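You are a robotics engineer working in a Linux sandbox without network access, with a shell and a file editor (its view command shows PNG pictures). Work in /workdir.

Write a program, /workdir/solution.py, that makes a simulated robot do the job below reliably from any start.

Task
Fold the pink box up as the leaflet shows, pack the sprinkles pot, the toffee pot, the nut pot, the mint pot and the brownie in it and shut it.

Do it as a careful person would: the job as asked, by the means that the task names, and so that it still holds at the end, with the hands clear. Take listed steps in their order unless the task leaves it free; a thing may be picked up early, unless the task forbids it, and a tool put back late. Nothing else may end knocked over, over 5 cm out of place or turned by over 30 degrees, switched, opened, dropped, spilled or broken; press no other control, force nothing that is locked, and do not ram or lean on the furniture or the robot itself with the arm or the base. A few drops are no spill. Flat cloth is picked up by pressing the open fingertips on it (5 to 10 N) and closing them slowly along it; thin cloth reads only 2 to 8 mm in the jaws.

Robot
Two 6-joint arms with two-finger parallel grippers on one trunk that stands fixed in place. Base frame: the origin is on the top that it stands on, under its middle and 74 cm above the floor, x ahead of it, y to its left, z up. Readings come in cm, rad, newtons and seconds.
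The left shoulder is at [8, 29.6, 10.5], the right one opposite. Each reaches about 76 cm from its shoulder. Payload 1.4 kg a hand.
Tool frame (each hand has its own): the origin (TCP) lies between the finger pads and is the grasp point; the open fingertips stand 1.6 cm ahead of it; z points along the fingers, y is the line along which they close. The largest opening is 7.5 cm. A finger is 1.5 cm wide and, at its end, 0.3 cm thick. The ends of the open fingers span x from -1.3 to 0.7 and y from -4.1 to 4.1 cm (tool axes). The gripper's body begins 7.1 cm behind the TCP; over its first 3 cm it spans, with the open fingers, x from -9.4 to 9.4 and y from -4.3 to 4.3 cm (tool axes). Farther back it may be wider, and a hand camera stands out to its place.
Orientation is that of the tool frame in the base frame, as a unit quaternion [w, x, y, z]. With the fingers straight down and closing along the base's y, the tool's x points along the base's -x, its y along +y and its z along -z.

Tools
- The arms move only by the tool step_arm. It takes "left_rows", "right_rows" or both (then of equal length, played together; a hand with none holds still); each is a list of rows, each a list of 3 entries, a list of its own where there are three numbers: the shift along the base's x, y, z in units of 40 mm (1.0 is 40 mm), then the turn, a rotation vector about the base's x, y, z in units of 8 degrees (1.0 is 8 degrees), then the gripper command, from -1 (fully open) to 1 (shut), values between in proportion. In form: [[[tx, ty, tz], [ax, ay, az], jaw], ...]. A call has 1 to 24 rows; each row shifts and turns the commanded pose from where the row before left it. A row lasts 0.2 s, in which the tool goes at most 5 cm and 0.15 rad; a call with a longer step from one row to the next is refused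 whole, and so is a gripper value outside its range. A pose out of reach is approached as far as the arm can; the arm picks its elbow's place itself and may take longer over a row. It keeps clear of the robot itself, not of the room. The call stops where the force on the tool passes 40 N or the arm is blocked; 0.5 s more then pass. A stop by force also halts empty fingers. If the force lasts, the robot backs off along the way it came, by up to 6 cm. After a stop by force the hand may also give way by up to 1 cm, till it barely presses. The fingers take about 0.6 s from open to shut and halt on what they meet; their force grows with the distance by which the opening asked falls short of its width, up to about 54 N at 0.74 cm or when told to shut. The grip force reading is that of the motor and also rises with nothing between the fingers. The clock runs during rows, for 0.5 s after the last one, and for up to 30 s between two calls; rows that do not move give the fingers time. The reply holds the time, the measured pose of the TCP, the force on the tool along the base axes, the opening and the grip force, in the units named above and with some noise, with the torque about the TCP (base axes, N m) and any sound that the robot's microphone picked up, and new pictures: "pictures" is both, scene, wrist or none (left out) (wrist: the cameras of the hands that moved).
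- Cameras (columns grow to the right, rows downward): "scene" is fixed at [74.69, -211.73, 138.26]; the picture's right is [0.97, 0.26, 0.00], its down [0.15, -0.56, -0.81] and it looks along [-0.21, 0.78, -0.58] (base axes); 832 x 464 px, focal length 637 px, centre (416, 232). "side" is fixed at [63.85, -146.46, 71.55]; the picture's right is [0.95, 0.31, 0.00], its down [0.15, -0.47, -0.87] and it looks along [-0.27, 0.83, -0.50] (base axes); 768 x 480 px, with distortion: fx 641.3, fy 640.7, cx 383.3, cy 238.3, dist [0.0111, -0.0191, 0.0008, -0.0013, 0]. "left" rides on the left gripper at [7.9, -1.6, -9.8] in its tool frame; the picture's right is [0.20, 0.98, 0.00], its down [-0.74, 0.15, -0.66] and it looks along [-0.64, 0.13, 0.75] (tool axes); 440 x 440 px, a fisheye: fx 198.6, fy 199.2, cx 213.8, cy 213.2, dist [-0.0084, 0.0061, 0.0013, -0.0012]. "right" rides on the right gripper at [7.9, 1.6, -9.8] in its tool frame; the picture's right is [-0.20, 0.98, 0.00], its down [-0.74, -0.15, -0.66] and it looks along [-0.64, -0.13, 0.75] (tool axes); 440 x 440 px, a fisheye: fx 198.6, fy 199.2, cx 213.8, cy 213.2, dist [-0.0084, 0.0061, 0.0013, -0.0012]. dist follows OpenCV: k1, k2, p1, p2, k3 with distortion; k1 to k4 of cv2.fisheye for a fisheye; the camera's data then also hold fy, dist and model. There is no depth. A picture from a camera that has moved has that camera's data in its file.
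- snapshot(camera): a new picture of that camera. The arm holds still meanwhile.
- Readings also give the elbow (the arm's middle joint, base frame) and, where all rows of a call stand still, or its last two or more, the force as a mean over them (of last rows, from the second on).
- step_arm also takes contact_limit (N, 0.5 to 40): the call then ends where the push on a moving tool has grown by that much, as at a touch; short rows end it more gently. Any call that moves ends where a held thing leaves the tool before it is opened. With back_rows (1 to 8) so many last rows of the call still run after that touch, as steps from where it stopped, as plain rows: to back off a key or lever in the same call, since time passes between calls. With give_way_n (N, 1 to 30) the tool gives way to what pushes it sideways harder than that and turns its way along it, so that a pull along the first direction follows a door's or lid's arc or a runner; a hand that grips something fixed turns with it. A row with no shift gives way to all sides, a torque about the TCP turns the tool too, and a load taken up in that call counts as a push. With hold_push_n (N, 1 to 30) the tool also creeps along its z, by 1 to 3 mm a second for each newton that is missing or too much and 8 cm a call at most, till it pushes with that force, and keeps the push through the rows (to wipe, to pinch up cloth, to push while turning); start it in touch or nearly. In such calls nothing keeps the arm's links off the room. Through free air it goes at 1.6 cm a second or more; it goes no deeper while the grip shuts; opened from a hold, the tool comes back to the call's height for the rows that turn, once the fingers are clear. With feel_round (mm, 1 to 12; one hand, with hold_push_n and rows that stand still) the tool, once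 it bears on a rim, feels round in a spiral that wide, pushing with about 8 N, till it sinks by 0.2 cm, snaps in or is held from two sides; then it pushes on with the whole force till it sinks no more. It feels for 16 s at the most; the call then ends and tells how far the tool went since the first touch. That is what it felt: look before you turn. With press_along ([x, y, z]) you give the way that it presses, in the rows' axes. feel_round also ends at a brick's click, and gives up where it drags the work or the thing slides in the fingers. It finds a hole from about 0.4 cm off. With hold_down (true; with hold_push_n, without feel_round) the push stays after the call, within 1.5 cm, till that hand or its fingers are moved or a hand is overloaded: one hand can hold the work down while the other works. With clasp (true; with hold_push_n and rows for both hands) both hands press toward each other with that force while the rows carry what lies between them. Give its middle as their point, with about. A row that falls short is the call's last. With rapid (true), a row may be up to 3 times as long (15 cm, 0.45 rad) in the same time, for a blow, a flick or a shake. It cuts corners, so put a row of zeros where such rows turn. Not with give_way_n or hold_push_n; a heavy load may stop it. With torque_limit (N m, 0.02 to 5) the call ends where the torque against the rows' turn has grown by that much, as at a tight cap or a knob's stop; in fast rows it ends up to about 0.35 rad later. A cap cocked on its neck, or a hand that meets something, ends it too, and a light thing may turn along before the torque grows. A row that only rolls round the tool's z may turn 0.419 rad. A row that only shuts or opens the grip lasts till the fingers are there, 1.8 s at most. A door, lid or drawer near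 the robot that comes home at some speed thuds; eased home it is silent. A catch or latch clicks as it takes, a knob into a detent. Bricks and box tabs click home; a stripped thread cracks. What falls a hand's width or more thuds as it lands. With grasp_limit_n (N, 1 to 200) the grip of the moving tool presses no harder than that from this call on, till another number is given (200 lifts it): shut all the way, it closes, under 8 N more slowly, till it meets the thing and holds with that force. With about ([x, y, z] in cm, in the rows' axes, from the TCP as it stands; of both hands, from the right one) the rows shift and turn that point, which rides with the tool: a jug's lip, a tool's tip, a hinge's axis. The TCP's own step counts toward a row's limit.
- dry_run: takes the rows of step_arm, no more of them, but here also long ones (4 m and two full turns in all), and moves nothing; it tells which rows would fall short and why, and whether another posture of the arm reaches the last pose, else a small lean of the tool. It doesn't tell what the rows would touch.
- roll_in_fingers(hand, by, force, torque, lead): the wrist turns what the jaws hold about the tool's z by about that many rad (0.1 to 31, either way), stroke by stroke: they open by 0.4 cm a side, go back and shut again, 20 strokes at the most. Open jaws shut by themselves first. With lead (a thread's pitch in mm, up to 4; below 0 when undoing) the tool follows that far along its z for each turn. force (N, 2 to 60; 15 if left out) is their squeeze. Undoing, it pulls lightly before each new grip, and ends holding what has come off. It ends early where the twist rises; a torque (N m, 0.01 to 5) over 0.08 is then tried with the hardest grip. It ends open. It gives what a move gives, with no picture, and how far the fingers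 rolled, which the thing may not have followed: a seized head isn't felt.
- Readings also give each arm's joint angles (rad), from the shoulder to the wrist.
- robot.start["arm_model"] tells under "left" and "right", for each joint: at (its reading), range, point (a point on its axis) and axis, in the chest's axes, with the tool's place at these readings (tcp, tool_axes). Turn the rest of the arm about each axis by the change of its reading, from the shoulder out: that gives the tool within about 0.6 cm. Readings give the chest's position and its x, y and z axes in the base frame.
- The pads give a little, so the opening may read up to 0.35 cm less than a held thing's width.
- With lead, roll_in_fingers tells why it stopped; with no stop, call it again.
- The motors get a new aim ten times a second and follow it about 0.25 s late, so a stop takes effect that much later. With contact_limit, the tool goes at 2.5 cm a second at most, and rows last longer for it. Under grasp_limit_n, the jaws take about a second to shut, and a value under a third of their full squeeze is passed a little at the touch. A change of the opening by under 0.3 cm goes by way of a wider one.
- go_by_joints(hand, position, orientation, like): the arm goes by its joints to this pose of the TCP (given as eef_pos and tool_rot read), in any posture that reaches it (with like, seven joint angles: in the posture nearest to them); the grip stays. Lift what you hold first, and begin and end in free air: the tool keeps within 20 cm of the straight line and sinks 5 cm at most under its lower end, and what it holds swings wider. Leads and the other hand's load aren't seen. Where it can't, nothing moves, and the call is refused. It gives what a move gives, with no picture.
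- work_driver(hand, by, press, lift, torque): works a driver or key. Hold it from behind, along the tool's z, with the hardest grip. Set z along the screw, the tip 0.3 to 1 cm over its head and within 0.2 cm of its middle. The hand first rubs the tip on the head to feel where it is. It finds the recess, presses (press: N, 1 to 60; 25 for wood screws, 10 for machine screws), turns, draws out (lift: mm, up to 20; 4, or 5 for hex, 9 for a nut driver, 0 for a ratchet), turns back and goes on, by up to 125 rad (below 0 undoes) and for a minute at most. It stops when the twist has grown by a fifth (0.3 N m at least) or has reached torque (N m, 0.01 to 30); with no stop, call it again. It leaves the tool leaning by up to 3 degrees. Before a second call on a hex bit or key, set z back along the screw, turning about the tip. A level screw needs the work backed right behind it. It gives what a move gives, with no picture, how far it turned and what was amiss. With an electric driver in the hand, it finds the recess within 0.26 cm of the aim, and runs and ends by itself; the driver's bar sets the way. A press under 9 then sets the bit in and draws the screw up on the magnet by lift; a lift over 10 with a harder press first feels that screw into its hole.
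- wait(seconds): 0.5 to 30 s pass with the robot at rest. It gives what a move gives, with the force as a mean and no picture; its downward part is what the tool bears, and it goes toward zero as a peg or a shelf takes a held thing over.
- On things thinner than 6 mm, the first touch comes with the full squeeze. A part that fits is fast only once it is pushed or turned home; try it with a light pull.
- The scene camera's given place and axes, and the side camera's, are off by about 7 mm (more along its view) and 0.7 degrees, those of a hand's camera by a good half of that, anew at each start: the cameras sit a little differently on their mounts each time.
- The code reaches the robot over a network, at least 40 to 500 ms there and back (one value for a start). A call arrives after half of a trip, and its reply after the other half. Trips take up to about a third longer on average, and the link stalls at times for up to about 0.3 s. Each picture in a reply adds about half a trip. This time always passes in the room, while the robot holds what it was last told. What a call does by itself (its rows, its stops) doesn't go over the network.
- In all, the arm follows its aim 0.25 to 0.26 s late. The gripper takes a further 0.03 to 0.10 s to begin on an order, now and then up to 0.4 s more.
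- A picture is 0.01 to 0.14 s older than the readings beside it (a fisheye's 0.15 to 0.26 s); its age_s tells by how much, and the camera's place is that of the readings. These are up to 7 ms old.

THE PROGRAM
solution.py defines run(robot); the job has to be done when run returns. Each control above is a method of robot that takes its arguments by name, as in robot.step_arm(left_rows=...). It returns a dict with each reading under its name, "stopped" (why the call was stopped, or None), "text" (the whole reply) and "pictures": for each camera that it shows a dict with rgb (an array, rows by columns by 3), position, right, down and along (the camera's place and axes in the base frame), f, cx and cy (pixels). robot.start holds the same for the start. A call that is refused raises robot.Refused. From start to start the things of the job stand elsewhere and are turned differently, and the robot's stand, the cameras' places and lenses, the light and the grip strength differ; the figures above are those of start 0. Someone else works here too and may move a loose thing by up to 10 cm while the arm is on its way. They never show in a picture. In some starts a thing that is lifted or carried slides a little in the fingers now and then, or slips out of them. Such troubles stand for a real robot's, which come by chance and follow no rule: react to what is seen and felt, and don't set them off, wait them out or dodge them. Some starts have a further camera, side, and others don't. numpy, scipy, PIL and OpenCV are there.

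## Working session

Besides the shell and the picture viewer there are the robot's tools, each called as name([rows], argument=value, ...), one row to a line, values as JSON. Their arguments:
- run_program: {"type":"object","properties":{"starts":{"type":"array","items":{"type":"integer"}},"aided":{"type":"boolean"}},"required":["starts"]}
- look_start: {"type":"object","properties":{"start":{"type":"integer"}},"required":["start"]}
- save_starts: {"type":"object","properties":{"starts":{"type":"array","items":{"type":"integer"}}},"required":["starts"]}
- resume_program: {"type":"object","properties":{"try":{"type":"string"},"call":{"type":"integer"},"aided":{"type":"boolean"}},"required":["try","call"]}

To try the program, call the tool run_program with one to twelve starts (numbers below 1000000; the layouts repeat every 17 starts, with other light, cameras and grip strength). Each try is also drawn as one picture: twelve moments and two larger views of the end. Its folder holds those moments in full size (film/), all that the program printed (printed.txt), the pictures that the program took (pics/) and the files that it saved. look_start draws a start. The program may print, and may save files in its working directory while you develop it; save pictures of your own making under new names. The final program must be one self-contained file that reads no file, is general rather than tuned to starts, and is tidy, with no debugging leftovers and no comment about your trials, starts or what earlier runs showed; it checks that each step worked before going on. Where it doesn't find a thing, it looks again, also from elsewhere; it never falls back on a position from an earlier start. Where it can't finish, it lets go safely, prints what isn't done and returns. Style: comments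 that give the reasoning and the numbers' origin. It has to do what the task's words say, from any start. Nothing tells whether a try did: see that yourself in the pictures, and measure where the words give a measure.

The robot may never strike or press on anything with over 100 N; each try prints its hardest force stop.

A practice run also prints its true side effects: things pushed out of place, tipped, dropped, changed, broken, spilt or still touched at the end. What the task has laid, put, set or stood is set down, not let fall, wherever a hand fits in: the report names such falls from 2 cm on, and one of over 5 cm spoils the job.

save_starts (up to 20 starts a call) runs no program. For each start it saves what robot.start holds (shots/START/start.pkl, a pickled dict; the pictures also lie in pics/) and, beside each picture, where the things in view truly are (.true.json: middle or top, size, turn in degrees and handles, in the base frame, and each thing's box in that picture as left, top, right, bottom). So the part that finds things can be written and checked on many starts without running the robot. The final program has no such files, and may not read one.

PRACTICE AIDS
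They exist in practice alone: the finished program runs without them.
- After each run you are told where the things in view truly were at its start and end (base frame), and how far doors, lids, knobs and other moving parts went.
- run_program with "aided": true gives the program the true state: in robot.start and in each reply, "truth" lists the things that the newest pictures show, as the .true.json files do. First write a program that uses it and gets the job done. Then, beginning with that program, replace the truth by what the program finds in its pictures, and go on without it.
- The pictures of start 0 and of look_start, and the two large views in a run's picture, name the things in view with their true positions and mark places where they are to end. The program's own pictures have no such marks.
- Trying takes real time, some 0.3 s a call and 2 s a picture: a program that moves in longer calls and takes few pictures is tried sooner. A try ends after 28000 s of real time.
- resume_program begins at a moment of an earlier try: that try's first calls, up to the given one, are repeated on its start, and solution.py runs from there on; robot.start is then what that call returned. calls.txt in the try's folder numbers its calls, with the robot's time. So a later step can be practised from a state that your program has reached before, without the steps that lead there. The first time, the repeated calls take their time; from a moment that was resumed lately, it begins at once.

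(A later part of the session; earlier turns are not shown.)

```bash
cd /workdir && cat src/00_head.py src/10_vision.py
```

```text
"""Folds the pink box, packs the four pots and the brownie in it and shuts it.

The box is a pizza box. The leaflet's order is: side walls, ears, front wall (rolled over the ears till its two tabs
click into the base), back wall, the lid's flap and wings, lid. Four facts shape the program:

- The arms' readings are off by millimetres and degrees. So each arm is calibrated on the blank, whose outline is known.
- Card springs back: a crease that was bent to a degrees rests at about 0.55 a - 4. So each is bent far past square.
- The wrists turn little. So the box is slid to where each fold can be reached, and the things are set aside first.
- The card is light and slides. So after each fold a model of the box is laid on the hand camera's pictures. It tells
  where the box is and how each crease rests, and a fold that fell short is repeated.

Lengths are in cm, forces in N, and angles in degrees, except those of the joints. A pose is a place p and tool axes R.
h is the hand that does most of the work, and g the other one.
"""
import math

import cv2
import numpy as np
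from scipy.spatial import cKDTree
from scipy.spatial.transform import Rotation

X, Y, Z = np.eye(3)


class GiveUp(Exception):
    """A step cannot be done; the text says which."""


class Stopped(Exception):
    """A move has not got to its end."""


def unit(v):
    v = np.asarray(v, float)
    return v / np.linalg.norm(v)


def exp(v):
    """Rotation matrix of a rotation vector in radians."""
    return cv2.Rodrigues(np.asarray(v, float))[0]


def log(R):
    """Rotation vector of a rotation matrix."""
    return Rotation.from_matrix(R).as_rotvec()


def rot(axis, degrees):
    return exp(unit(axis) * math.radians(degrees))


def frame(z, x):
    """Tool axes with the fingers along z and the camera as near to x as can be."""
    z = unit(z)
    x = unit(x - z * (x @ z))
    return np.stack([x, np.cross(z, x), z], 1)


def heading(degrees):
    """The level direction with this bearing."""
    return np.array([math.cos(math.radians(degrees)), math.sin(math.radians(degrees)), 0.0])


def bearing(v):
    return math.degrees(math.atan2(v[1], v[0]))


def wrap(degrees, period=360):
    return (degrees + period / 2) % period - period / 2


# ---------------------------------------------------------------- the arm's geometry
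# Lengths and ranges are those of robot.start["arm_model"] for the right arm.
# The left arm is its mirror image and is worked in a mirrored world.
SHOULDER = np.array([6.0, -30.0, 10.5])
UPPER_ARM, FOREARM, FOREARM_BEND, WRIST_LINK = 26.4, 25.224, 0.2402, 7.4
WRIST_TO_TCP = np.array([4.4, 0.0, 16.62])
JOINT_LOW = np.array([-2.583, -1.536, FOREARM_BEND + 0.2, -1.536, 0.035, -2.059])
JOINT_HIGH = np.array([3.019, 2.059, 3.054, 1.536, 3.107, 2.059])


def joints(p, R):
    """Joint angles for a tool pose, with each joint's axis and a point on it."""
    wrist = p - R @ WRIST_TO_TCP
    w = wrist - SHOULDER
    q1 = math.atan2(w[1], w[0])
    out, side = np.array([math.cos(q1), math.sin(q1), 0]), np.array([-math.sin(q1), math.cos(q1), 0])
    z = R[:, 2]
    pitch = math.atan2(z @ out, z[2]) % (2 * math.pi)
    link = math.sin(pitch) * out + math.cos(pitch) * Z
    u, v = (w - WRIST_LINK * link) @ out - 2, (w - WRIST_LINK * link)[2]
    cos_elbow = (u * u + v * v - UPPER_ARM ** 2 - FOREARM ** 2) / (2 * UPPER_ARM * FOREARM)
    elbow = math.acos(min(1, max(-1, cos_elbow)))
    q2 = math.atan2(u, v) - math.atan2(FOREARM * math.sin(elbow), UPPER_ARM + FOREARM * math.cos(elbow))
    q3 = elbow + FOREARM_BEND
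    x0 = math.cos(pitch) * out - math.sin(pitch) * Z
    y0 = np.cross(z, x0)
    q = np.array([q1, q2, q3, pitch - q2 - q3, math.acos(min(1, max(-1, z @ side))),
                  math.atan2(R[:, 0] @ y0, R[:, 0] @ x0)])
    p2 = SHOULDER + 2 * out
    p3 = p2 + UPPER_ARM * (math.sin(q2) * out + math.cos(q2) * Z)
    return q, np.array([Z, side, side, side, x0, z]), np.array([SHOULDER, p2, p3, wrist - WRIST_LINK * link, wrist, wrist])


def forward(q):
    """The tool pose for these joint angles."""
    out, side = heading(math.degrees(q[0])), heading(math.degrees(q[0]) + 90)
    def along(angle): return math.sin(angle) * out + math.cos(angle) * Z
    pitch = q[1] + q[2] + q[3]
    wrist = SHOULDER + 2 * out + UPPER_ARM * along(q[1]) + FOREARM * along(q[1] + q[2] - FOREARM_BEND) + WRIST_LINK * along(pitch)
    z = math.sin(q[4]) * along(pitch) + math.cos(q[4]) * side
    R = exp(q[5] * z) @ frame(z, along(pitch + math.pi / 2))
    return wrist + R @ WRIST_TO_TCP, R


def outward(p):
    """The level direction from the shoulder to this point."""
    return unit((p - SHOULDER) * [1, 1, 0])


def radius(p):
    """How far this point is from the axis of the arm's first joint."""
    return math.hypot(*(p - SHOULDER)[:2])


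def foot_room(p, R):
    """How far the hand's camera is from the axis of the arm's first joint."""
    return radius(p + R @ [7.9, 1.6, -9.8])


def slack(p, R):
    """How far (rad) the nearest joint is from its stop."""
    q = joints(p, R)[0]
    return min((q - JOINT_LOW).min(), (JOINT_HIGH - q).min())


def margin(p, R):
    """The joints' slack or, if less, how far the hand's camera is from the arm's own foot (15 cm count as 1)."""
    return min(slack(p, R), (foot_room(p, R) - 9.5) / 15)


def spheres(p, R):
    """Balls (middle, radius) that cover the arm: upper arm, forearm, wrist link, wrist motor, hand, rail, camera, fingers."""
    _, axes, at = joints(p, R); wrist = at[4]
    rods = ((at[1], at[2], 3.8), (at[2], at[3], 3.8), (at[3], wrist - 4 * axes[4], 3.5), (wrist, wrist - 6 * axes[4], 3.5), (wrist, wrist + 8 * R[:, 2], 4),
            (p + R @ [-8, 0, -8.6], p + R @ [2, 0, -8.6], 3), (p + R @ [0, 0, -12], p + R @ [9, 1.6, -11], 2.5), (p + R @ [-2, 0, -7], p, 2.5))
    return np.array([(*(a + (b - a) * t), r) for a, b, r in rods for t in np.linspace(0, 1, 2 + int(np.linalg.norm(b - a) / 3))])


def within_reach(p, R):
    """This pose, or the one next to it that the joints' stops allow."""
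    low, high = JOINT_LOW + 0.03, JOINT_HIGH - 0.03; q = joints(p, R)[0]
    # At the wrist's stop the tool keeps its place and leans outward.
    for _ in range(80):
        if q[3] <= high[3]: break
        R = rot(np.cross(outward(p), Z), 0.4) @ R; q = joints(p, R)[0]
    # An elbow that is too straight is bent so that the hand only draws back.
    allowed = np.clip(q + max(0, low[2] - q[2]) * np.array([0, -0.5, 1, -0.5, 0, 0]), low, high)
    return (p, R) if (q == allowed).all() else forward(allowed)


def steps_to(a, b, cm, degrees):
    """Even steps from one pose (place, axes, gap) to another, none longer than given."""
    r = log(b[1] @ a[1].T); n = max(1, math.ceil(max(np.linalg.norm(b[0] - a[0]) / cm, math.degrees(np.linalg.norm(r)) / degrees) - 1e-6))
    return [(a[0] + (b[0] - a[0]) * t, exp(r * t) @ a[1], a[2] + (b[2] - a[2]) * t) for t in np.arange(1, n + 1) / n]


# N cm per rad, measured by pressing a fingertip on the table.
STIFFNESS = np.array([200.0, 300, 350, 18, 17, 8]) * 100


def loaded(p, R, force, point):
    """The pose to ask for, so that the soft joints stand at (p, R) while the tool presses with this force at this point."""
    _, axes, at = joints(p, R)
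    give = np.cross(axes, point - at) @ force / STIFFNESS
    for j in range(5, -1, -1):
        H = exp(give[j] * axes[j])
        p, R = at[j] + H @ (p - at[j]), H @ R
    return p, R


# ---------------------------------------------------------------- cameras
class Camera:
    """A picture with its lens; R (columns: right, down, along) and p place it."""

    def __init__(s, pic):
        s.rgb = pic['rgb']
        s.p = np.array(pic['position'], float)
        u, _, vt = np.linalg.svd(np.stack([pic['right'], pic['down'], pic['along']], 1).astype(float))
        s.R = u @ vt
        s.f = np.array([pic['f'], pic.get('fy', pic['f'])])
        s.c = np.array([pic['cx'], pic['cy']])
        s.model, s.k = pic.get('model'), pic.get('dist')

    def lens(s, Q):
        """Pixels of points in the camera's axes, by OpenCV's models. These are cut off far outside the picture, where they fold back."""
        x, y, z = np.moveaxis(Q, -1, 0)
        if s.model == 'fisheye':
            r = np.hypot(x, y) + 1e-9
            angle = np.arctan2(r, z)
            scale = angle / r * np.polyval([*s.k[::-1], 1], np.minimum(angle ** 2, 2.0))
            a, b = x * scale, y * scale
        else:
            a, b = x / np.maximum(z, 1e-3), y / np.maximum(z, 1e-3)
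            if s.model == 'radial':
                k1, k2, p1, p2, k3 = s.k
                r2 = np.minimum(a * a + b * b, 1.5)
                scale = np.polyval([k3, k2, k1, 1], r2)
                a, b = (a * scale + 2 * p1 * a * b + p2 * (r2 + 2 * a * a),
                        b * scale + 2 * p2 * a * b + p1 * (r2 + 2 * b * b))
        return np.stack([a, b], -1) * s.f + s.c

    def project(s, P):
        return s.lens((np.asarray(P, float) - s.p) @ s.R)

    def local_rays(s, uv):
        """The directions, in the fisheye's axes, in which these pixels look."""
        want = (np.asarray(uv, float) - s.c) / s.f
        ab = want.copy()
        for _ in range(6):
            angle = np.linalg.norm(ab, axis=-1, keepdims=True) + 1e-9
            Q = np.concatenate([ab / angle * np.sin(angle), np.cos(angle)], -1)
            ab += want - (s.lens(Q) - s.c) / s.f
        return Q


class View(Camera):
    """A picture's brightness and colours, and the part of it that is open to the scene."""

    def __init__(s, pic):
        super().__init__(pic)
        im = s.rgb.astype(np.float32)
        s.light = cv2.GaussianBlur(im.mean(2), (0, 0), 0.7)
        s.pink = cv2.GaussianBlur(im[..., 0] + im[..., 2] - 2 * im[..., 1], (0, 0), 0.8)
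        # Colour ratios do not change with the light's strength.
        r, g, b = np.moveaxis(np.log(cv2.GaussianBlur(im, (0, 0), 1.2) + 6), 2, 0)
        s.rose, s.yellow = r + b - 2 * g, r + g - 2 * b
        s.open = np.zeros(s.light.shape, np.float32)
        s.open[2:-2, 2:-2] = 1
        if s.model == 'fisheye':
            # The fisheye's picture is a disc.
            s.open *= cv2.circle(np.zeros_like(s.open), tuple(np.round(s.c).astype(int)), 214, 1, -1)

    def block(s, polygons):
        for polygon in polygons:
            cv2.fillPoly(s.open, [np.round(polygon).astype(np.int32)], 0)


def sample(image, uv):
    """The image's values at any array of pixels; cv2.remap wants them in short rows."""
    shape, uv = np.shape(uv)[:-1], np.asarray(uv, np.float32).reshape(-1, 2)
    rows = np.vstack([uv, np.zeros((-len(uv) % 256, 2), np.float32)]).reshape(-1, 256, 2)
    values = cv2.remap(image, rows[..., 0], rows[..., 1], cv2.INTER_LINEAR, borderMode=cv2.BORDER_REPLICATE)
    return values.reshape(256 * len(rows), -1)[:len(uv)].reshape(shape + image.shape[2:])


def hand_outline(view, grow=0.45):
    """Picture polygons that the hand itself covers: each finger, by its sections (z, x from and to, thickness), and the body."""
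    sections = ((1.6 + grow, -1.3, 0.7, 0.3), (-1, -2.8, 1.0, 1.2), (-4, -5, 1.4, 2.2), (-7, -6, 1.8, 3.2))
    finger = np.array([(x, view.opening / 2 + y, z) for z, x0, x1, thick in sections
                       for x in (x0 - grow, x1 + grow) for y in (-grow, thick + grow)])
    fingers = [view.project(finger * [1, side, 1] @ view.tool_R.T + view.tool_p) for side in (-1, 1)]
    body = np.array([(-104, 72), (121, 62), (121, 137), (86, 227), (-44, 227), (-104, 132)]) + view.c
    return [cv2.convexHull(uv.astype(np.float32))[:, 0] for uv in fingers] + [body]


# The corner of a fingertip that stands highest in the hand camera's picture: tool axes, y from the pad.
APEX = np.array([0.6, 0.15, 1.6])


def find_apex(view, guess):
    """The topmost point of the dark finger near this pixel, or None if the ground behind it is dark too."""
    k = 4
    us, vs = np.meshgrid(np.arange(-22, 22, 1 / k), np.arange(-18, 26, 1 / k))
    patch = sample(view.light, np.stack([us, vs], -1) + guess)
    dark, bright = np.percentile(patch[-10 * k:], 12), np.percentile(patch[:8 * k], 40)
    n, label, stats, _ = cv2.connectedComponentsWithStats((patch < 0.6 * dark + 0.4 * bright).astype(np.uint8))
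    if bright < 1.7 * dark + 10 or n < 2:
        return None
    rows, cols = np.nonzero(label == 1 + np.argmax(stats[1:, 4]))
    top = rows < rows.min() + 2 * k
    # A fingertip is narrow; anything wider has merged with a shadow.
    if rows.min() == 0 or np.ptp(cols[top]) > 7 * k or np.ptp(cols[rows < rows.min() + 8 * k]) > 13 * k:
        return None
    return guess + [us[0, 0] + cols[top].mean() / k, vs[0, 0] + rows.min() / k]


# ---------------------------------------------------------------- the box's model
# Box frame: origin on the table under the middle of the base, +y toward the lid, z up.
# All sizes are measured in the hand camera's pictures of the flat blank.
CARD = 0.3


def make_panels():
    """name -> (parent, point on the crease, direction from the crease to the free edge, outline)."""
    def both(*half):
        return [*half, *[(-x, y) for x, y in half[::-1]]]

    panels = {
        'base': (None, None, None, both((8.65, -9.15), (8.65, 9.15))),
        'front': ('base', (0, -9.15), (0, -1), both((8.65, -14.27), (8.65, -9.15))),
        'top': ('front', (0, -14.27), (0, -1), both((8.3, -14.94), (8.35, -14.27))),
        'inner': ('top', (0, -14.94), (0, -1),
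                  both((3.05, -19.8), (3.1, -20.1), (6.3, -20.1), (6.35, -19.8), (8.05, -19.8), (8.3, -14.94))),
        'back': ('base', (0, 9.15), (0, 1), both((8.65, 9.15), (8.65, 14.28))),
        'lid': ('back', (0, 14.28), (0, 1), both((8.25, 14.28), (8.25, 31.6))),
        'flap': ('lid', (0, 31.6), (0, 1), both((7.75, 31.6), (7.0, 35.8)))}
    wall = np.array([(8.65, -8.8), (13.8, -8.8), (13.8, 8.8), (8.65, 8.8)])
    ear = np.array([(9.05, 8.8), (13.6, 8.8), (13.6, 12.75), (12.65, 14.72), (9.05, 14.72)])
    wing = np.array([(8.25, 14.85), (9.0, 15.0), (10.0, 15.65), (10.8, 16.5), (11.8, 18.0), (12.6, 19.6), (12.6, 29.3), (8.25, 31.0)])
    for side, n in ((-1, 'L'), (1, 'R')):
        panels['side' + n] = 'base', (side * 8.65, 0), (side, 0), wall * [side, 1]
        panels['earF' + n] = 'side' + n, (0, -8.8), (0, -1), ear * [side, -1]
        panels['earB' + n] = 'side' + n, (0, 8.8), (0, 1), ear * [side, 1]
        panels['wing' + n] = 'lid', (side * 8.25, 0), (side, 0), wing * [side, 1]
    return panels


PANELS = make_panels()
NAMES = list(PANELS)
CREASES = NAMES[1:]
SLOTS = [[(side * 2.92, -8.73), (side * 6.53, -8.73), (side * 6.53, -8.28), (side * 2.92, -8.28)] for side in (-1, 1)]
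# A map of the flat blank, of so many cells a cm and from this corner on, tells which panel lies where.
GRID, CORNER = 20, np.array([-15.0, -21.0])


def make_map():
    ids = np.full((58 * GRID, 30 * GRID), -1, np.int16)
    for i, polygon in [(i, PANELS[n][3]) for i, n in enumerate(NAMES)] + [(-1, slot) for slot in SLOTS]:
        cv2.fillPoly(ids, [np.round((np.array(polygon) - CORNER) * GRID).astype(np.int32)], i)
    return ids


ID_MAP = make_map()


def panel_at(xy):
    ij = np.round(np.clip((np.asarray(xy) - CORNER) * GRID, 0, np.array(ID_MAP.shape[::-1]) - 1)).astype(int)
    return ID_MAP[ij[..., 1], ij[..., 0]]


# An edge is a cut, a crease that shows as a dark line, or the fold that is the finished front wall's outline.
CUT, LINE, FOLD = range(3)


def make_edges(step=0.45):
    """Points along every outline: panel, place, outward normal and kind."""
    edges = []
    for i, polygon, sense in [(i, PANELS[n][3], 1) for i, n in enumerate(NAMES)] + [(0, slot, -1) for slot in SLOTS]:
        corners = np.array(polygon, float)
        nexts = np.roll(corners, -1, 0)
        sense *= np.sign(np.sum(corners[:, 0] * nexts[:, 1] - corners[:, 1] * nexts[:, 0]))
        for a, b in zip(corners, nexts):
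            if np.linalg.norm(b - a) < 0.4:
                continue
            normal, count = sense * unit([b[1] - a[1], a[0] - b[0]]), max(1, int(np.linalg.norm(b - a) / step))
            for q in a + np.outer((np.arange(count) + 0.5) / count, b - a):
                j = panel_at(q + 0.1 * normal)
                if j < 0:
                    edges.append([i, *q, *normal, CUT])
                elif {NAMES[i], NAMES[j]} == {'front', 'top'}:
                    edges.append([i, *q, *normal, FOLD])
                # The two creases of the front wall's top lie too close together to be told apart as lines.
                elif PANELS[NAMES[j]][0] == NAMES[i] != 'top':
                    edges.append([i, *q, *normal, LINE])
    edges = np.array(edges)
    return edges[:, 0].astype(int), edges[:, 1:3], edges[:, 3:5], edges[:, 5].astype(int)


E_PANEL, E_XY, E_NORMAL, E_KIND = make_edges()
FACE_XY = np.mgrid[-14:15:1.0, -20:36:1.0].reshape(2, -1).T + 0.01
FACE_XY = FACE_XY[panel_at(FACE_XY) >= 0]


def axis_of(name):
    """A point on this panel's crease, and the crease's direction, on the flat blank."""
    _, at, out, _ = PANELS[name]
    return np.array([*at, CARD / 2]), np.array([out[1], -out[0], 0.0])


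def descendants(name):
    """The numbers of this panel and of all that hang on it."""
    family = [name]
    for n in NAMES:
        if PANELS[n][0] in family:
            family.append(n)
    return [NAMES.index(n) for n in family]


def placements(angles):
    """Rotation and shift of each panel (flat place -> box frame) for these crease angles in degrees."""
    Rs, ts = [np.eye(3)], [np.zeros(3)]
    for name in CREASES:
        k, (at, axis) = NAMES.index(PANELS[name][0]), axis_of(name)
        H = rot(axis, angles.get(name, 0.0))
        Rs.append(Rs[k] @ H)
        ts.append(Rs[k] @ (at - H @ at) + ts[k])
    return np.array(Rs), np.array(ts)


def folded(Rs, ts, panel, xy, z=CARD / 2):
    """Where points of the flat blank get to with their panels."""
    return np.einsum('nij,nj->ni', Rs[panel], np.column_stack([xy, np.broadcast_to(z, len(xy))])) + ts[panel]


def card_points(angles, names=NAMES):
    """Points along these panels' edges and all over their faces, in the box frame."""
    panel = np.r_[E_PANEL, panel_at(FACE_XY)]
    return folded(*placements(angles), panel, np.vstack([E_XY, FACE_XY]))[np.isin(panel, [NAMES.index(n) for n in names])]


# ---------------------------------------------------------------- laying the model on a picture
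def first_hit(Rs, ts, eye, rays):
    """Distance along the rays to the nearest card face, and its panel (-1: none)."""
    origin, d = np.einsum('kji,kj->ki', Rs, eye - ts), np.einsum('kji,nj->kni', Rs, rays)
    dz = np.where(np.abs(d[..., 2]) < 1e-6, 1e-6, d[..., 2])
    nearest = np.full(dz.shape, np.inf)
    for face in (0.0, CARD / 2, CARD):
        t = (face - origin[:, 2:3]) / dz
        hit = (t > 0) & (panel_at(origin[:, None, :2] + t[..., None] * d[..., :2]) == np.arange(len(Rs))[:, None])
        nearest = np.where(hit, np.minimum(nearest, t), nearest)
    return nearest.min(0), np.where(np.isfinite(nearest.min(0)), nearest.argmin(0), -1)


def edge_points(view, R, p, angles):
    """The model's edges that the camera (R, p in the box frame) would see. Plain ones have no card behind them."""
    def pixels(points):
        return view.lens((points - p) @ R)

    Rs, ts = placements(angles)
    eye = np.einsum('nji,nj->ni', Rs[E_PANEL], p - ts[E_PANEL])
    # Where a cut along the flutes shows, the pink ends at the far face of the card; a cut across them is not pink.
    facing = (np.sum((eye[:, :2] - E_XY) * E_NORMAL, 1) > 0) & (E_KIND == CUT) & (np.abs(E_NORMAL[:, 0]) < 0.7)
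    z = np.where(E_KIND == FOLD, CARD / 2, CARD * ((eye[:, 2] > CARD / 2) ^ facing))
    P = folded(Rs, ts, E_PANEL, E_XY, z)
    uv, distance = pixels(P), np.linalg.norm(P - p, axis=1)
    tangent = pixels(folded(Rs, ts, E_PANEL, E_XY + 0.1 * E_NORMAL[:, ::-1] * [-1, 1], z)) - uv
    size = np.linalg.norm(tangent, axis=1) + 1e-9
    n = tangent[:, ::-1] * [-1, 1] / size[:, None]
    n *= np.where(np.sum(n * (pixels(folded(Rs, ts, E_PANEL, E_XY - 0.3 * E_NORMAL)) - uv), 1) > 0, -1, 1)[:, None]
    # A fold's outline lies half the card's thickness outside its axis.
    rim = uv + n * np.where(E_KIND == FOLD, CARD / 2 * view.f[0] / distance, 0)[:, None]
    k = np.flatnonzero((sample(view.open, rim) > 0.99) & (((P - p) @ R)[:, 2] > 0.2 * distance) & (size > 0.12))
    _, within = first_hit(Rs, ts, p, view.local_rays(uv[k] - 1.0 * n[k]) @ R.T)
    far, behind = first_hit(Rs, ts, p, view.local_rays(rim[k] + 1.5 * n[k]) @ R.T)
    shows = (within == E_PANEL[k]) & np.choose(E_KIND[k], [far > distance[k] + 0.2, True, behind < 0])
    k = k[shows]
    return dict(k=k, P=P[k], uv=rim[k], n=n[k], plain=(behind[shows] < 0) & (E_KIND[k] != LINE), Rs=Rs, ts=ts)


def search(view, edges, reach):
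    """How many pixels along each normal, within this reach, the best edge in the picture lies, and its weight."""
    fine, plain, line = reach < 6, edges['plain'], E_KIND[edges['k']] == LINE
    step = 0.5 if fine else 1.0
    offsets, pad = np.arange(-reach - 3, reach + 3 + 1e-6, step), round(3 / step)
    uv = edges['uv'][:, None] + offsets[None, :, None] * edges['n'][:, None]

    def profile(image):
        values = sample(image, uv)
        return lambda d: values[:, pad + round(d / step):len(offsets) - pad + round(d / step)]

    pink, light, free = profile(view.pink), profile(view.light), profile(view.open)
    # Scores are in units of a clear edge: the pink falls by half, a line is 6 % darker, two faces differ by 8 %.
    level = light(-2) + 8
    on_card = pink(-2) / level > 0.18
    score = (pink(-1) - pink(1)) / np.maximum(pink(-3), 15) * on_card * (pink(3) < 0.7 * pink(-3)) / 0.5 * plain[:, None]
    if fine:
        shade = np.where(line[:, None], (light(-3) + light(3) - 2 * light(0)) / 0.12, np.abs(light(-1) - light(1)) / 0.08)
        score[~plain] = (shade / level * on_card * (pink(2) / (light(2) + 8) > 0.18))[~plain]
    score *= np.minimum(free(-2), free(2)) > 0.99
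    # Of clear edges the nearest; then up to its peak, and between the samples by a parabola.
    offsets, row = offsets[pad:-pad], np.arange(len(score))
    i = np.clip(np.argmax(np.minimum(score, 1.5) * (1 - 0.3 * (offsets / reach) ** 2) + 0.01 * score, 1), 1, len(offsets) - 2)
    for _ in range(3):
        i = np.clip(i + (score[row, i + 1] > score[row, i]) - (score[row, i - 1] > score[row, i]), 1, len(offsets) - 2)
    a, b, c = score[row, i - 1], score[row, i], score[row, i + 1]
    good = (b > 0.4) & (b >= a) & (b >= c)
    return offsets[i] + step * 0.5 * (a - c) / np.minimum(a - 2 * b + c, -1e-6) * good, good * np.minimum(b, 1) * np.where(plain, 1, 0.6)


def fit_card(view, R, p, angles, cov):
    """The change of camera pose (box frame) and crease angles that lays the model on the picture; cov is their spread beforehand."""
    x, prior = np.zeros(len(cov)), np.linalg.inv(cov)
    for reach in (30, 22, 14, 8, 5, 3, 2.5):
        e = edge_points(view, R, p, angles)
        if len(e['k']) < 8:
            return None
        d, w = search(view, e, reach)
        # G: pixels across the edge for a cm in space; J: the same for each unknown.
        Q = (e['P'] - p) @ R
        G = np.stack([np.sum((view.lens(Q + 0.01 * a) - view.lens(Q)) * e['n'], 1) / 0.01 for a in np.eye(3)], 1) @ R.T
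        columns = [np.cross(G, e['P'] - p), -G]
        for name in CREASES:
            k, (at, axis) = NAMES.index(name), axis_of(name)
            swing = np.cross(e['Rs'][k] @ axis, e['P'] - e['Rs'][k] @ at - e['ts'][k])
            columns.append((np.sum(G * swing, 1) * np.isin(E_PANEL[e['k']], descendants(name)))[:, None])
        J, dx, noise = np.hstack(columns), np.zeros(len(x)), max(reach / 8, 0.5)
        # Ever narrower weights shed the false edges.
        for wide in (6, 3, 2, 1.5, 1.2, 1.2):
            W = w / (1 + ((d - J @ dx) / (noise * wide)) ** 2) ** 2 / (2 * noise) ** 2
            A = J.T @ (J * W[:, None]) + prior
            dx = np.linalg.solve(A, J.T @ (W * d) - prior @ x)
        x, R, p = x + dx, exp(dx[:3]) @ R, p + dx[3:6]
        angles = {name: angles[name] + math.degrees(a) for name, a in zip(CREASES, dx[6:])}
    hit = (w > 0) & (np.abs(d - J @ dx) < 1.2)
    # An outline against the table nearly always shows; a crease or an edge against other card often does not.
    score = np.where(e['plain'], np.where(hit, 1.0, -1.0), np.where(hit, 0.6, -0.25)).sum()
    return dict(x=x, cov=np.linalg.inv(A), hit=hit, plain=e['plain'], score=score, R=R, p=p, angles=angles, e=e)
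```

```bash
cd /workdir && cat src/24_plan.py src/25_find.py src/26_start.py
```

```text
# ---------------------------------------------------------------- where the work is done
def table(s, n):
    """A point so far along the table's edge, and away from it, for a robot that is turned by 45 degrees to that edge."""
    return np.array([s + n, n - s, 0]) / math.sqrt(2)


def place(p, yaw):
    """A place of the box: the middle of its base, and its axes."""
    return np.array([p[0], p[1], 0.0]), rot(Z, yaw)


def swung(box, degrees):
    """This place of the box, turned about the shoulder: there it is reached just as well."""
    foot, H = SHOULDER * [1, 1, 0], rot(Z, degrees)
    return foot + H @ (box[0] - foot), H @ box[1]


class SlantwisePlan:
    """For a robot that stands slantwise at the table's edge, with the leaflet across the table.

    The wrist's stops leave each fold only a few cm of choice, so the box has a place for each step.
    Those at which both hands work are as near to the second one as the first allows."""
    # The leaflet's foot, its axes and half its width; until it is seen, all the room that it may take.
    leaflet = table(35, 15), rot(Z, -45), 30
    # Radius, bearing, height and tilt of the views that cover the table.
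    views = (25, -40, 13, 10), (42, -40, 14, 28), (44, -20, 14, 30), (36, -2, 14, 26), (27, 30, 14, 20), (31, 70, 14, 24)
    # The bearings at which the first and the second hand wait.
    waiting = -50, 15
    # Places 42 cm from the shoulder and in front of the box, where the hand can lean any way.
    staging = table(69, -11), table(67, -2)
    # Places that are tried for setting a thing aside; farther back than the leaflet, the table is used for other things.
    spots = [table(s, n) for s in np.arange(2.4, 86) for n in np.arange(6.9, 24)]

    def __init__(s, h=None):
        # By so many cm the leaflet stands too near for the forearm to reach over the box.
        crowding = float(np.clip(25.3 - h.off_leaflet(table(48, -8)), 0, 5)) if h else 0
        s.walls, s.ears = swung(place(table(48, -8), 66), -2.6 * crowding), place(table(54, -1), 45)
        # Raised, the lid has to keep 6 cm from the shoulder. Flat, it may lie nearer to that, and must keep off the leaflet.
        s.tilt, s.level = place(table(52, -2), 37), place(table(52, -2 - 0.85 * crowding), 37)
        # Where the leaflet bars the right wall, the box is brought by its left one, and the camera then needs room at the arm's foot.
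        s.front = place(table(33 + 0.4 * crowding, 0), 43)
        s.way_out, s.far = place(table(68, -8), 45), place(table(78, -11 - 0.9 * crowding), 48)
        s.way_back, s.close = place(table(67, -4), 40), place(table(47.3, -3.5), 33)

    @staticmethod
    def aside(p):
        """How far this place is within one of the two patches, left and right of the leaflet, that the box never sweeps."""
        s, n = p @ table(1, 0), p @ table(0, 1)
        # The fingers that fold the right front ear pass low over one corner.
        return max(min(17 - s, n - 17.5), min(s - 65.5, n - 11, math.hypot(s - 66, n - 11) - 4), min(s - 77.5, n - 5.5))


class SquarePlan(SlantwisePlan):
    """For a robot that faces the table's edge, 40 cm ahead, with the leaflet at its back. The far places are swung to its side."""
    leaflet = np.array([-5.0, -24, 0]), rot(Z, 90), 23
    views = (36, -92, 14, 26), (38, -62, 14, 28), (23, -78, 13, 8), (26, -25, 14, 15), (27, 30, 14, 20), (31, 70, 14, 24)
    waiting = -68, -10
    staging = np.array([19.0, -71, 0]), np.array([28.0, -67, 0])
    spots = [np.array([x, y, 0]) for x in np.arange(-4.5, 34, 1.2) for y in np.arange(-77, 26, 1.2)]

    def __init__(s, h=None):
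        super().__init__(h)
        # Here the lid has to stay 3 cm short of the leaflet.
        s.walls, s.front = place((25, -47), 37), place((24.8, -23.5), 41)
        # The front wall has to lie on the table while the tray is tilted.
        s.tilt = s.level = swung(s.tilt, -27)
        s.ears, s.way_out, s.far, s.way_back = swung(s.ears, -18), swung(s.way_out, -20), swung(s.far, -17.5), swung(s.way_back, -24)

    @staticmethod
    def aside(p):
        """The patches lie beside the box's far place, and between the two arms."""
        return max(min(-30 - p @ heading(30), -54 - p[1]), min(p[0] - 18, p[1] - 12))


# ---------------------------------------------------------------- finding the blank
def pink_mask(view):
    """+1 on the card, -1 elsewhere, 0 where the hand hides the view. log(R B / G^2) is 0.35 on the card and -0.1 on wood, whatever the light."""
    return (np.where(view.rose > 0.12, 1, -1) * view.open).astype(np.float32)


def ground(centre, half, step, z=0.0):
    """A square grid of points at this height."""
    a = np.arange(-half, half + 1e-6, step)
    return np.stack(np.broadcast_arrays(centre[0] + a[:, None], centre[1] + a[None], z), -1)


def pink_middle(view):
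    """The middle of the largest pink patch round the robot; the leaflet's drawings are far smaller than the blank."""
    P = ground((10, 0), 70, 1.0)
    n, _, stats, middles = cv2.connectedComponentsWithStats((sample(pink_mask(view), view.project(P)) > 0).astype(np.uint8))
    if n < 2 or stats[1:, 4].max() < 200: return None
    col, row = middles[1 + np.argmax(stats[1:, 4])]
    return P[round(row), round(col)]


def pink_places(views, angles, box, cm, degrees):
    """The places round this one where the card's faces cover the most pink, the best first."""
    xy = ground((0, 8), 28, 2.0)[..., :2].reshape(-1, 2); k = panel_at(xy); xy, k = xy[k >= 0], k[k >= 0]
    Rs, ts = placements(angles); faces = np.einsum('nij,nj->ni', Rs[k][:, :, :2], xy) + ts[k]
    middle = faces.mean(0) * [1, 1, 0]; shifts = ground(box[0] + box[1] @ middle, cm, 1.5).reshape(-1, 3)
    masks, found = [pink_mask(v) for v in views], []
    for turn in np.arange(-degrees, degrees, 5.0):
        B = rot(Z, turn) @ box[1]; P = shifts[:, None] + (faces - middle) @ B.T
        score = sum((sample(m, v.project(P)) * ((P - v.p) @ v.R[:, 2] > 0)).sum(1) for v, m in zip(views, masks))
        found.append((score.max(), turn, (shifts[score.argmax()] - B @ middle, B)))
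    found.sort(key=lambda f: -f[0]); kept = []
    for f in found:
        if all(abs(wrap(f[1] - other[1])) > 12 for other in kept): kept.append(f)
    return [f[2] for f in kept[:3]]


def overhead(h, far, toward, z, tilt=0.0, lean=0.0, roll=0.0):
    """A picture with the TCP so far from the shoulder at this bearing."""
    out = heading(toward); p = SHOULDER * [1, 1, 0] + far * out + z * Z
    h.travel(*hover(p, rot(out, lean) @ upright(p, tilt, roll), 4.5), 7.5, over=4.5, grasp_limit_n=200)
    return h.view()


# Radius, bearing from the blank's front, height, tilt, lean and roll: each joint stands differently in some of them.
ROUND = ((26, 0, 14, 8, 0, 0), (29, 0, 18, 25, 0, 0), (34, 0, 8, 20, 0, 0), (27, 15, 7, 10, -25, 0), (29, 0, 8, 5, 0, 70),
         (28, -20, 7, 25, 25, 0), (29, 0, 7, 10, 0, -60), (21, 0, 6, -10, 0, 0))


def first_sight(robot):
    """A picture that shows the blank, and where its middle is. Where an arm hides it from one camera, another sees it."""
    for again in (False, True):
        for name in ('scene', 'side', 'right', 'left'):
            if name not in robot.start['pictures']: continue
            pic = (robot.snapshot(camera=name) if again else robot.start)['pictures'][name]; middle = pink_middle(View(pic))
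            if middle is not None: return pic, middle
    raise GiveUp('the pink blank is not to be seen')


def colour_cast(views):
    """On the scale from blue to yellow the card is as grey as paper, so it tells where grey lies in these pictures."""
    return np.median(np.concatenate([v.yellow[pink_mask(v) > 0] for v in views]))


def footing(plan, views):
    """How much of the ground that this plan needs shows as wood or card, as far as these views of one camera take it in."""
    P = np.vstack([ground(p, 6, 1.5) for p in (plan.way_out[0], plan.way_back[0], *plan.staging)]); grey = colour_cast(views)
    wood = np.any([shows_wood(v, P, grey) for v in views], 0); seen = np.any([sample(v.open, v.project(P)) > 0.99 for v in views], 0)
    return (wood.sum() + 15) / (seen.sum() + 30)


def calibrate(h, far):
    """Learn the arm's errors from a round of views of the blank, which are returned. If most of them fit badly, nothing is learnt."""
    def seen_from(r, turn, *rest): return overhead(h, r, np.clip(bearing(h.at(0, -6, 0) - SHOULDER), -45, 15) + turn, *rest)
    x, P = h.x.copy(), h.P.copy(); views = [seen_from(*where) for where in ROUND[:2]]
    h.learn_mount(views)
    for v in views: h.place(v)
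    # Turned end for end, the blank covers nearly the same ground, so its edges have to decide.
    choose_place(h, views, pink_places(views + [far], {}, h.box(), 12, 180)); h.study(views, (1, 0)); fitted = 0
    # On the flat blank a true fit agrees by 1.4 or more, and a false one by 1 at most.
    for where in ROUND[2:]:
        views.append(seen_from(*where)); fitted += locate(h, views[-1:], (0, 0), 1.15)
    h.learn_mount(views)
    if fitted >= 4: return views
    h.x, h.P = x, P
    return None


def find_blank(right, left):
    """Find the blank from afar, then with the nearer hand, which is returned: it does most of the work."""
    pic, middle = first_sight(right.robot); h = right if middle[1] < 0 else left; far = View(h.picture(pic))
    h.note_leaflet(*SlantwisePlan.leaflet)
    h.put(pink_places([far], {}, (h.M @ middle - 8 * Y, np.eye(3)), 12, 180)[0]); h.other.hear(h)
    views = calibrate(h, far) or calibrate(h, View(h.picture(h.robot.snapshot(camera='scene')['pictures']['scene'])))
    if not views: raise GiveUp("the blank's edges cannot be made out")
    h.grey = colour_cast(views)
    # The square plan has less room to spare, so it is taken only where the other clearly leaves the table.
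    slantwise, square = [footing(plan(), views) + footing(plan(), [far]) for plan in (SlantwisePlan, SquarePlan)]; DBG('   footing', slantwise, square)
    h.plan = SquarePlan() if square > slantwise + 0.4 else SlantwisePlan(); h.note_leaflet(*h.plan.leaflet)
    return h
```

```bash
cd /workdir && cat src/27_things.py src/28_fallen.py
```

```text
# ---------------------------------------------------------------- finding the things to pack
# A pot's size is its lid's diameter, and the brownie's is its side.
HEIGHT, SIZE = {'pot': 2.7, 'brownie': 2.4}, {'pot': 4.6, 'brownie': 5.0}


class Thing:
    """A pot or the brownie: its place on the table, its turn, how well it showed, and the direction of its top."""
    def __init__(s, kind, p, turn=0.0, score=0.0, axis=Z):
        s.kind, s.p, s.turn, s.score, s.axis = kind, p * [1, 1, 0], turn, score, axis

    def apart(s, other): return np.linalg.norm(s.p - other.p)

    def __repr__(s): return f'{s.kind}({.707*(s.p[0]-s.p[1]):.1f},{.707*(s.p[0]+s.p[1]):.1f},{s.turn:.0f}|{s.score:.2f})' + (f'{s.axis}' if s.axis[2] < 0.9 else '')


def outline(kind):
    """Points on the rim of a thing's white part, with their normals: a pot's round lid, or the 4.7 x 1.7 cm band on the brownie."""
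    if kind == 'pot':
        normals = np.array([heading(a) for a in range(0, 360, 20)])
        return 2.3 * normals, normals
    rim = [((u, 0.85 * k, 0), k * Y) for u in (-1.8, -0.6, 0.6, 1.8) for k in (-1, 1)]
    rim += [((2.35 * k, v, 0), k * X) for v in (-0.3, 0.3) for k in (-1, 1)]
    return np.array([r[0] for r in rim]), np.array([r[1] for r in rim])


def colours(v, uv):
    """The logarithms of red, green and blue at these pixels."""
    return np.moveaxis(np.log(sample(cv2.GaussianBlur(v.rgb.astype(np.float32), (0, 0), 0.6), uv) + 8), 2, 0)


def whiteness(r, g, b):
    """Wood is poor in blue, and the card's pink is taken off."""
    return b - 2 * np.maximum(r + b - 2 * g - 0.12, 0)


def trust(v, P, uv):
    """A view counts by its pixels per cm at these points, and no more from 5 on."""
    d = P - v.p; sharp = np.clip(v.f[0] * -d[..., 2] / np.sum(d * d, -1) / 5, 0, 1) ** 2
    return (sample(v.open, uv) * sharp * (d @ v.R[:, 2] > 0)).astype(np.float32)


def open_ground(h, P):
    """Whether these points are off the leaflet, the mast and the arms' feet."""
    feet = np.min([np.hypot(P[..., 0] - x, P[..., 1] - y) for x, y in ((0, 0), (6, 30), (6, -30))], 0)
    return (feet > 9) & (h.off_leaflet(P * [1, 1, 0]) > 1.5)


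def likeness(h, views, kind, centre, half, step, turns, blur):
    """For each turn, and each place of a grid: how much of that rim is whiter within than without (1: all of it)."""
    pad = int(4.5 / step); P = ground(centre, half + pad * step, step, HEIGHT[kind]); n = len(P) - 2 * pad
    total, weight = np.zeros((2, len(turns), n, n), np.float32); rim, normals = outline(kind)
    def shifted(points): return [np.s_[i:i + n, j:j + n] for i, j, _ in pad + np.round(points / step).astype(int)]
    def square(cm): return np.ones((int(cm / 2 / step) * 2 + 1,) * 2)
    for v in views:
        uv = v.project(P); seen = trust(v, P, uv)
        r, g, b = colours(v, uv)
        # Closing over 0.7 cm wipes out the print.
        white, red = [cv2.morphologyEx(a, cv2.MORPH_CLOSE, square(0.7)) for a in (whiteness(r, g, b), r)]
        # Unlike the leaflet's drawings, a thing has mostly wood or card round it, and the brownie has dark sides.
        wood = ((r + g - 2 * b > h.grey + 0.15) | (r + b - 2 * g > 0.17)).astype(np.float32)
        likely = np.minimum(1, sum(wood[a] for a in shifted(4.3 * outline('pot')[1])) / 9)
        if kind == 'brownie': likely *= np.clip(red - cv2.erode(np.where(seen > 0, red, 9), square(7)), 0, 1)[pad:-pad, pad:-pad]
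        for k, turn in enumerate(turns):
            for pair in zip(rim - blur * normals, rim + blur * normals):
                a, b = shifted(pair @ rot(Z, turn).T); w = np.minimum(seen[a], seen[b])
                total[k] += w * likely * np.tanh((white[a] - white[b]) / 0.2); weight[k] += w
    P = P[pad:-pad, pad:-pad]
    return total / (weight + 0.04 * len(rim)) * open_ground(h, P), P


def spot(h, views, centre, half, most, least=0.72):
    """The things within so many cm of a place, the likeliest first; most: how many of each kind there may be."""
    turns = {'pot': np.array([0]), 'brownie': np.arange(0, 180, 15)}
    maps = {kind: likeness(h, views, kind, centre, half, 0.3, turns[kind], 0.5) for kind in most}

    def share_out(kinds):
        found, free = [], 1
        for kind in kinds:
            for _ in range(most[kind]):
                score, P = maps[kind][0] * free, maps[kind][1]
                if score.max() < least: break
                k, i, j = np.unravel_index(score.argmax(), score.shape)
                found.append(Thing(kind, P[i, j], turns[kind][k], score.max()))
                free = free * (np.linalg.norm(P - P[i, j], axis=-1) > 4)
        return found

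    # With a glint on it the brownie looks like a pot, so each kind gets the first choice once.
    found = max(share_out(list(most)), share_out(list(most)[::-1]), key=lambda things: sum(t.score - least for t in things))
    for t in found:
        near = t.turn + np.arange(-12, 13, 4 if t.kind == 'brownie' else 30)
        fine, P = likeness(h, views, t.kind, t.p, 0.7, 0.07, near, 0.25)
        weight = np.maximum(fine - fine.max() + 0.03, 0)
        t.p = np.einsum('kij,ijc->c', weight, P) / weight.sum() * [1, 1, 0]
        t.turn = weight.sum((1, 2)) @ near / weight.sum()
    return sorted(found, key=lambda t: -t.score)


def find_leaflet(h, views):
    """Lay the leaflet's foot and the lower part of its ends where paper borders on wood. It is 42 cm wide."""
    def on_board(along, up): return along, 0.5 * up, up
    us, ends = np.linspace(-20, 20, 15), [(k, z) for k in (-1, 1) for z in (1, 2, 3, 4, 5)]
    within = [on_board(u, z) for u in us for z in (0.5, 1.2)] + [on_board(20.2 * k, z) for k, z in ends]
    without = [(u, -d, 0) for u in us for d in (0.5, 1.5)] + [on_board(21.6 * k, z) for k, z in ends]
    paper = [(np.where((v.yellow < h.grey + 0.18) & (v.rose < 0.12), 1, -1) * v.open).astype(np.float32) for v in views]
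    foot, axes, _ = h.leaflet; sign = np.repeat([1, -1], len(within)); found = []
    feet = foot + np.array([(a, b, 0) for a in np.arange(-14, 14, 0.7) for b in np.arange(-2, 14, 0.7)]) @ axes.T
    for turn in range(-12, 13, 2):
        P = feet[:, None] + np.array(within + without) @ (rot(Z, turn) @ axes).T
        score = sum((sample(m, v.project(P)) * ((P - v.p) @ v.R[:, 2] > 0)) @ sign for v, m in zip(views, paper))
        found.append((score.max(), feet[score.argmax()], rot(Z, turn) @ axes))
    score, foot, axes = max(found, key=lambda f: f[0]); DBG('   leaflet', round(score), foot @ table(1, 0), foot @ table(0, 1), bearing(axes[:, 0]))
    if score > len(within): h.note_leaflet(foot, axes, 21.3)


def shows_wood(v, P, grey):
    """Whether this view shows wood or card at these points."""
    uv = v.project(P); seen = (sample(v.open, uv) > 0.99) & ((P - v.p) @ v.R[:, 2] > 0)
    return seen & ((sample(v.yellow, uv) > grey + 0.18) | (sample(v.rose, uv) > 0.15))


def bare(h, views, p, things):
    """What share of the room that a thing and the open jaws take here is seen to be wood, or is only hidden by one of the things."""
    P = ground(p, 4.5, 0.5).reshape(-1, 3); P = P[np.linalg.norm(P - p, axis=1) < 4.6]
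    wood = np.any([shows_wood(v, P, h.grey) for v in views], 0)
    for t in things: wood |= np.linalg.norm(P - t.p, axis=1) < 7.5
    return wood.mean()


# ---------------------------------------------------------------- a pot that has fallen
# A pot as discs (radius, from, to along its axis): lid, label, foot, and the tub in two halves.
POT = ((2.3, 0.85, 1.35), (1.85, 1.35, 1.37), (1.8, -1.35, -1.23), (2.05, -0.2, 0.85), (1.87, -1.23, -0.2))


def middle_height(axis):
    """How high a pot's middle is when it touches the table with its axis (toward the lid) like this."""
    return max(r * math.hypot(*axis[:2]) - end * axis[2] for r, *ends in POT[:3] for end in ends)


def pot_parts(eye, rays, places, axis):
    """For a pot at each of these places, what each ray meets first: 0 the ground, 1 the lid, 2 its label, 3 the foot, 4 the tub."""
    o, rays, axis = [a.astype(np.float32) for a in (eye - places - middle_height(axis) * Z, rays, axis)]
    up, rise = (o @ axis)[:, None], rays @ axis + 1e-6
    a, b, c = 1 - rise ** 2 + 1e-6, o @ rays.T - up * rise, (o * o).sum(1)[:, None] - up ** 2
    part, nearest = np.zeros(b.shape, np.int8), np.full(b.shape, np.inf, np.float32)
    for k, (r, low, high) in enumerate(POT):
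        root, s, t = np.sqrt(np.maximum(b * b - a * (c - r * r), 0)), (low - up) / rise, (high - up) / rise
        near, far = np.maximum((-b - root) / a, np.minimum(s, t)), np.minimum((root - b) / a, np.maximum(s, t))
        first = (near < far) & (near < nearest)
        part[first], nearest[first] = min(k + 1, 4), near[first]
    return part


def rays_round(h, v, p, others):
    """The rays round this place that meet nothing known, and for each its whiteness and two differences of colour."""
    A = frame(p + 2 * Z - v.p, v.R[:, 0]); P = p + 2 * Z + ground((0, 0), 5.0, 0.2) @ A.T
    rays = (P - v.p) / np.linalg.norm(P - v.p, axis=-1, keepdims=True); uv = v.project(P); r, g, b = colours(v, uv)
    keep = (sample(v.open, uv) > 0.99) & (rays @ v.R[:, 2] > 0) & (h.off_leaflet(v.p - rays * v.p[2] / rays[..., 2:]) > 0.5)
    for other in others: keep &= np.linalg.norm(np.cross(rays, other.p + 1.6 * Z - v.p), axis=-1) > 0.7 * SIZE[other.kind]
    if keep[15:36, 15:36].mean() < 0.7: return None
    return rays[keep], np.stack([whiteness(r, g, b), 2 * (r - b), 3 * (r - g)], -1)[keep]


def lay_pot(h, views, p, others):
    """The pot near this place, upright, upside down or on its side, whose parts each show the most even colour in the nearest views."""
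    seen = [(v.p, rays_round(h, v, p, others)) for v in sorted(views, key=lambda v: np.linalg.norm(v.p - p))]
    seen = [(eye, *patch) for eye, patch in seen if patch][:4]

    def best_place(axis, centre, half, step):
        places = ground(centre, half, step).reshape(-1, 3); gain = np.zeros(len(places))
        for eye, rays, look in seen:
            part, look = pot_parts(eye, rays, places, axis), look - np.median(look, 0)
            for k in range(5):
                mask = (part == k).astype(np.float32); n = mask.sum(1, keepdims=True) + 1e-3
                mean = mask @ look / n; spread = mask @ look ** 2 / n - mean ** 2
                # The lid and the foot are whiter than the ground by 0.5 at least. A pixel's grain is 0.07.
                if k in (1, 3): spread[:, 0] += np.maximum(0.5 - mean[:, 0], 0) ** 2
                gain += (n * np.log((look.var(0) + 0.005) / (spread + 0.005))).sum(1) / len(rays) / len(seen)
        return Thing('pot', places[gain.argmax()], 0.0, gain.max(), axis)

    # On its side, the taper lifts the axis by 13 degrees, and less than 0.88 of a level rim is to be seen.
    axes = [Z, -Z] + ([] if spot(h, views, p, 1.5, {'pot': 1}, 0.89) else [unit(heading(a) + 0.23 * Z) for a in range(0, 360, 24)])
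    rough = sorted((best_place(axis, p, 2.0, 0.5) for axis in axes), key=lambda t: -t.score)[:4]
    return max((best_place(rot(Z, turn) @ t.axis, t.p, 0.4, 0.2) for t in rough for turn in (-8, 0, 8)), key=lambda t: t.score)
```

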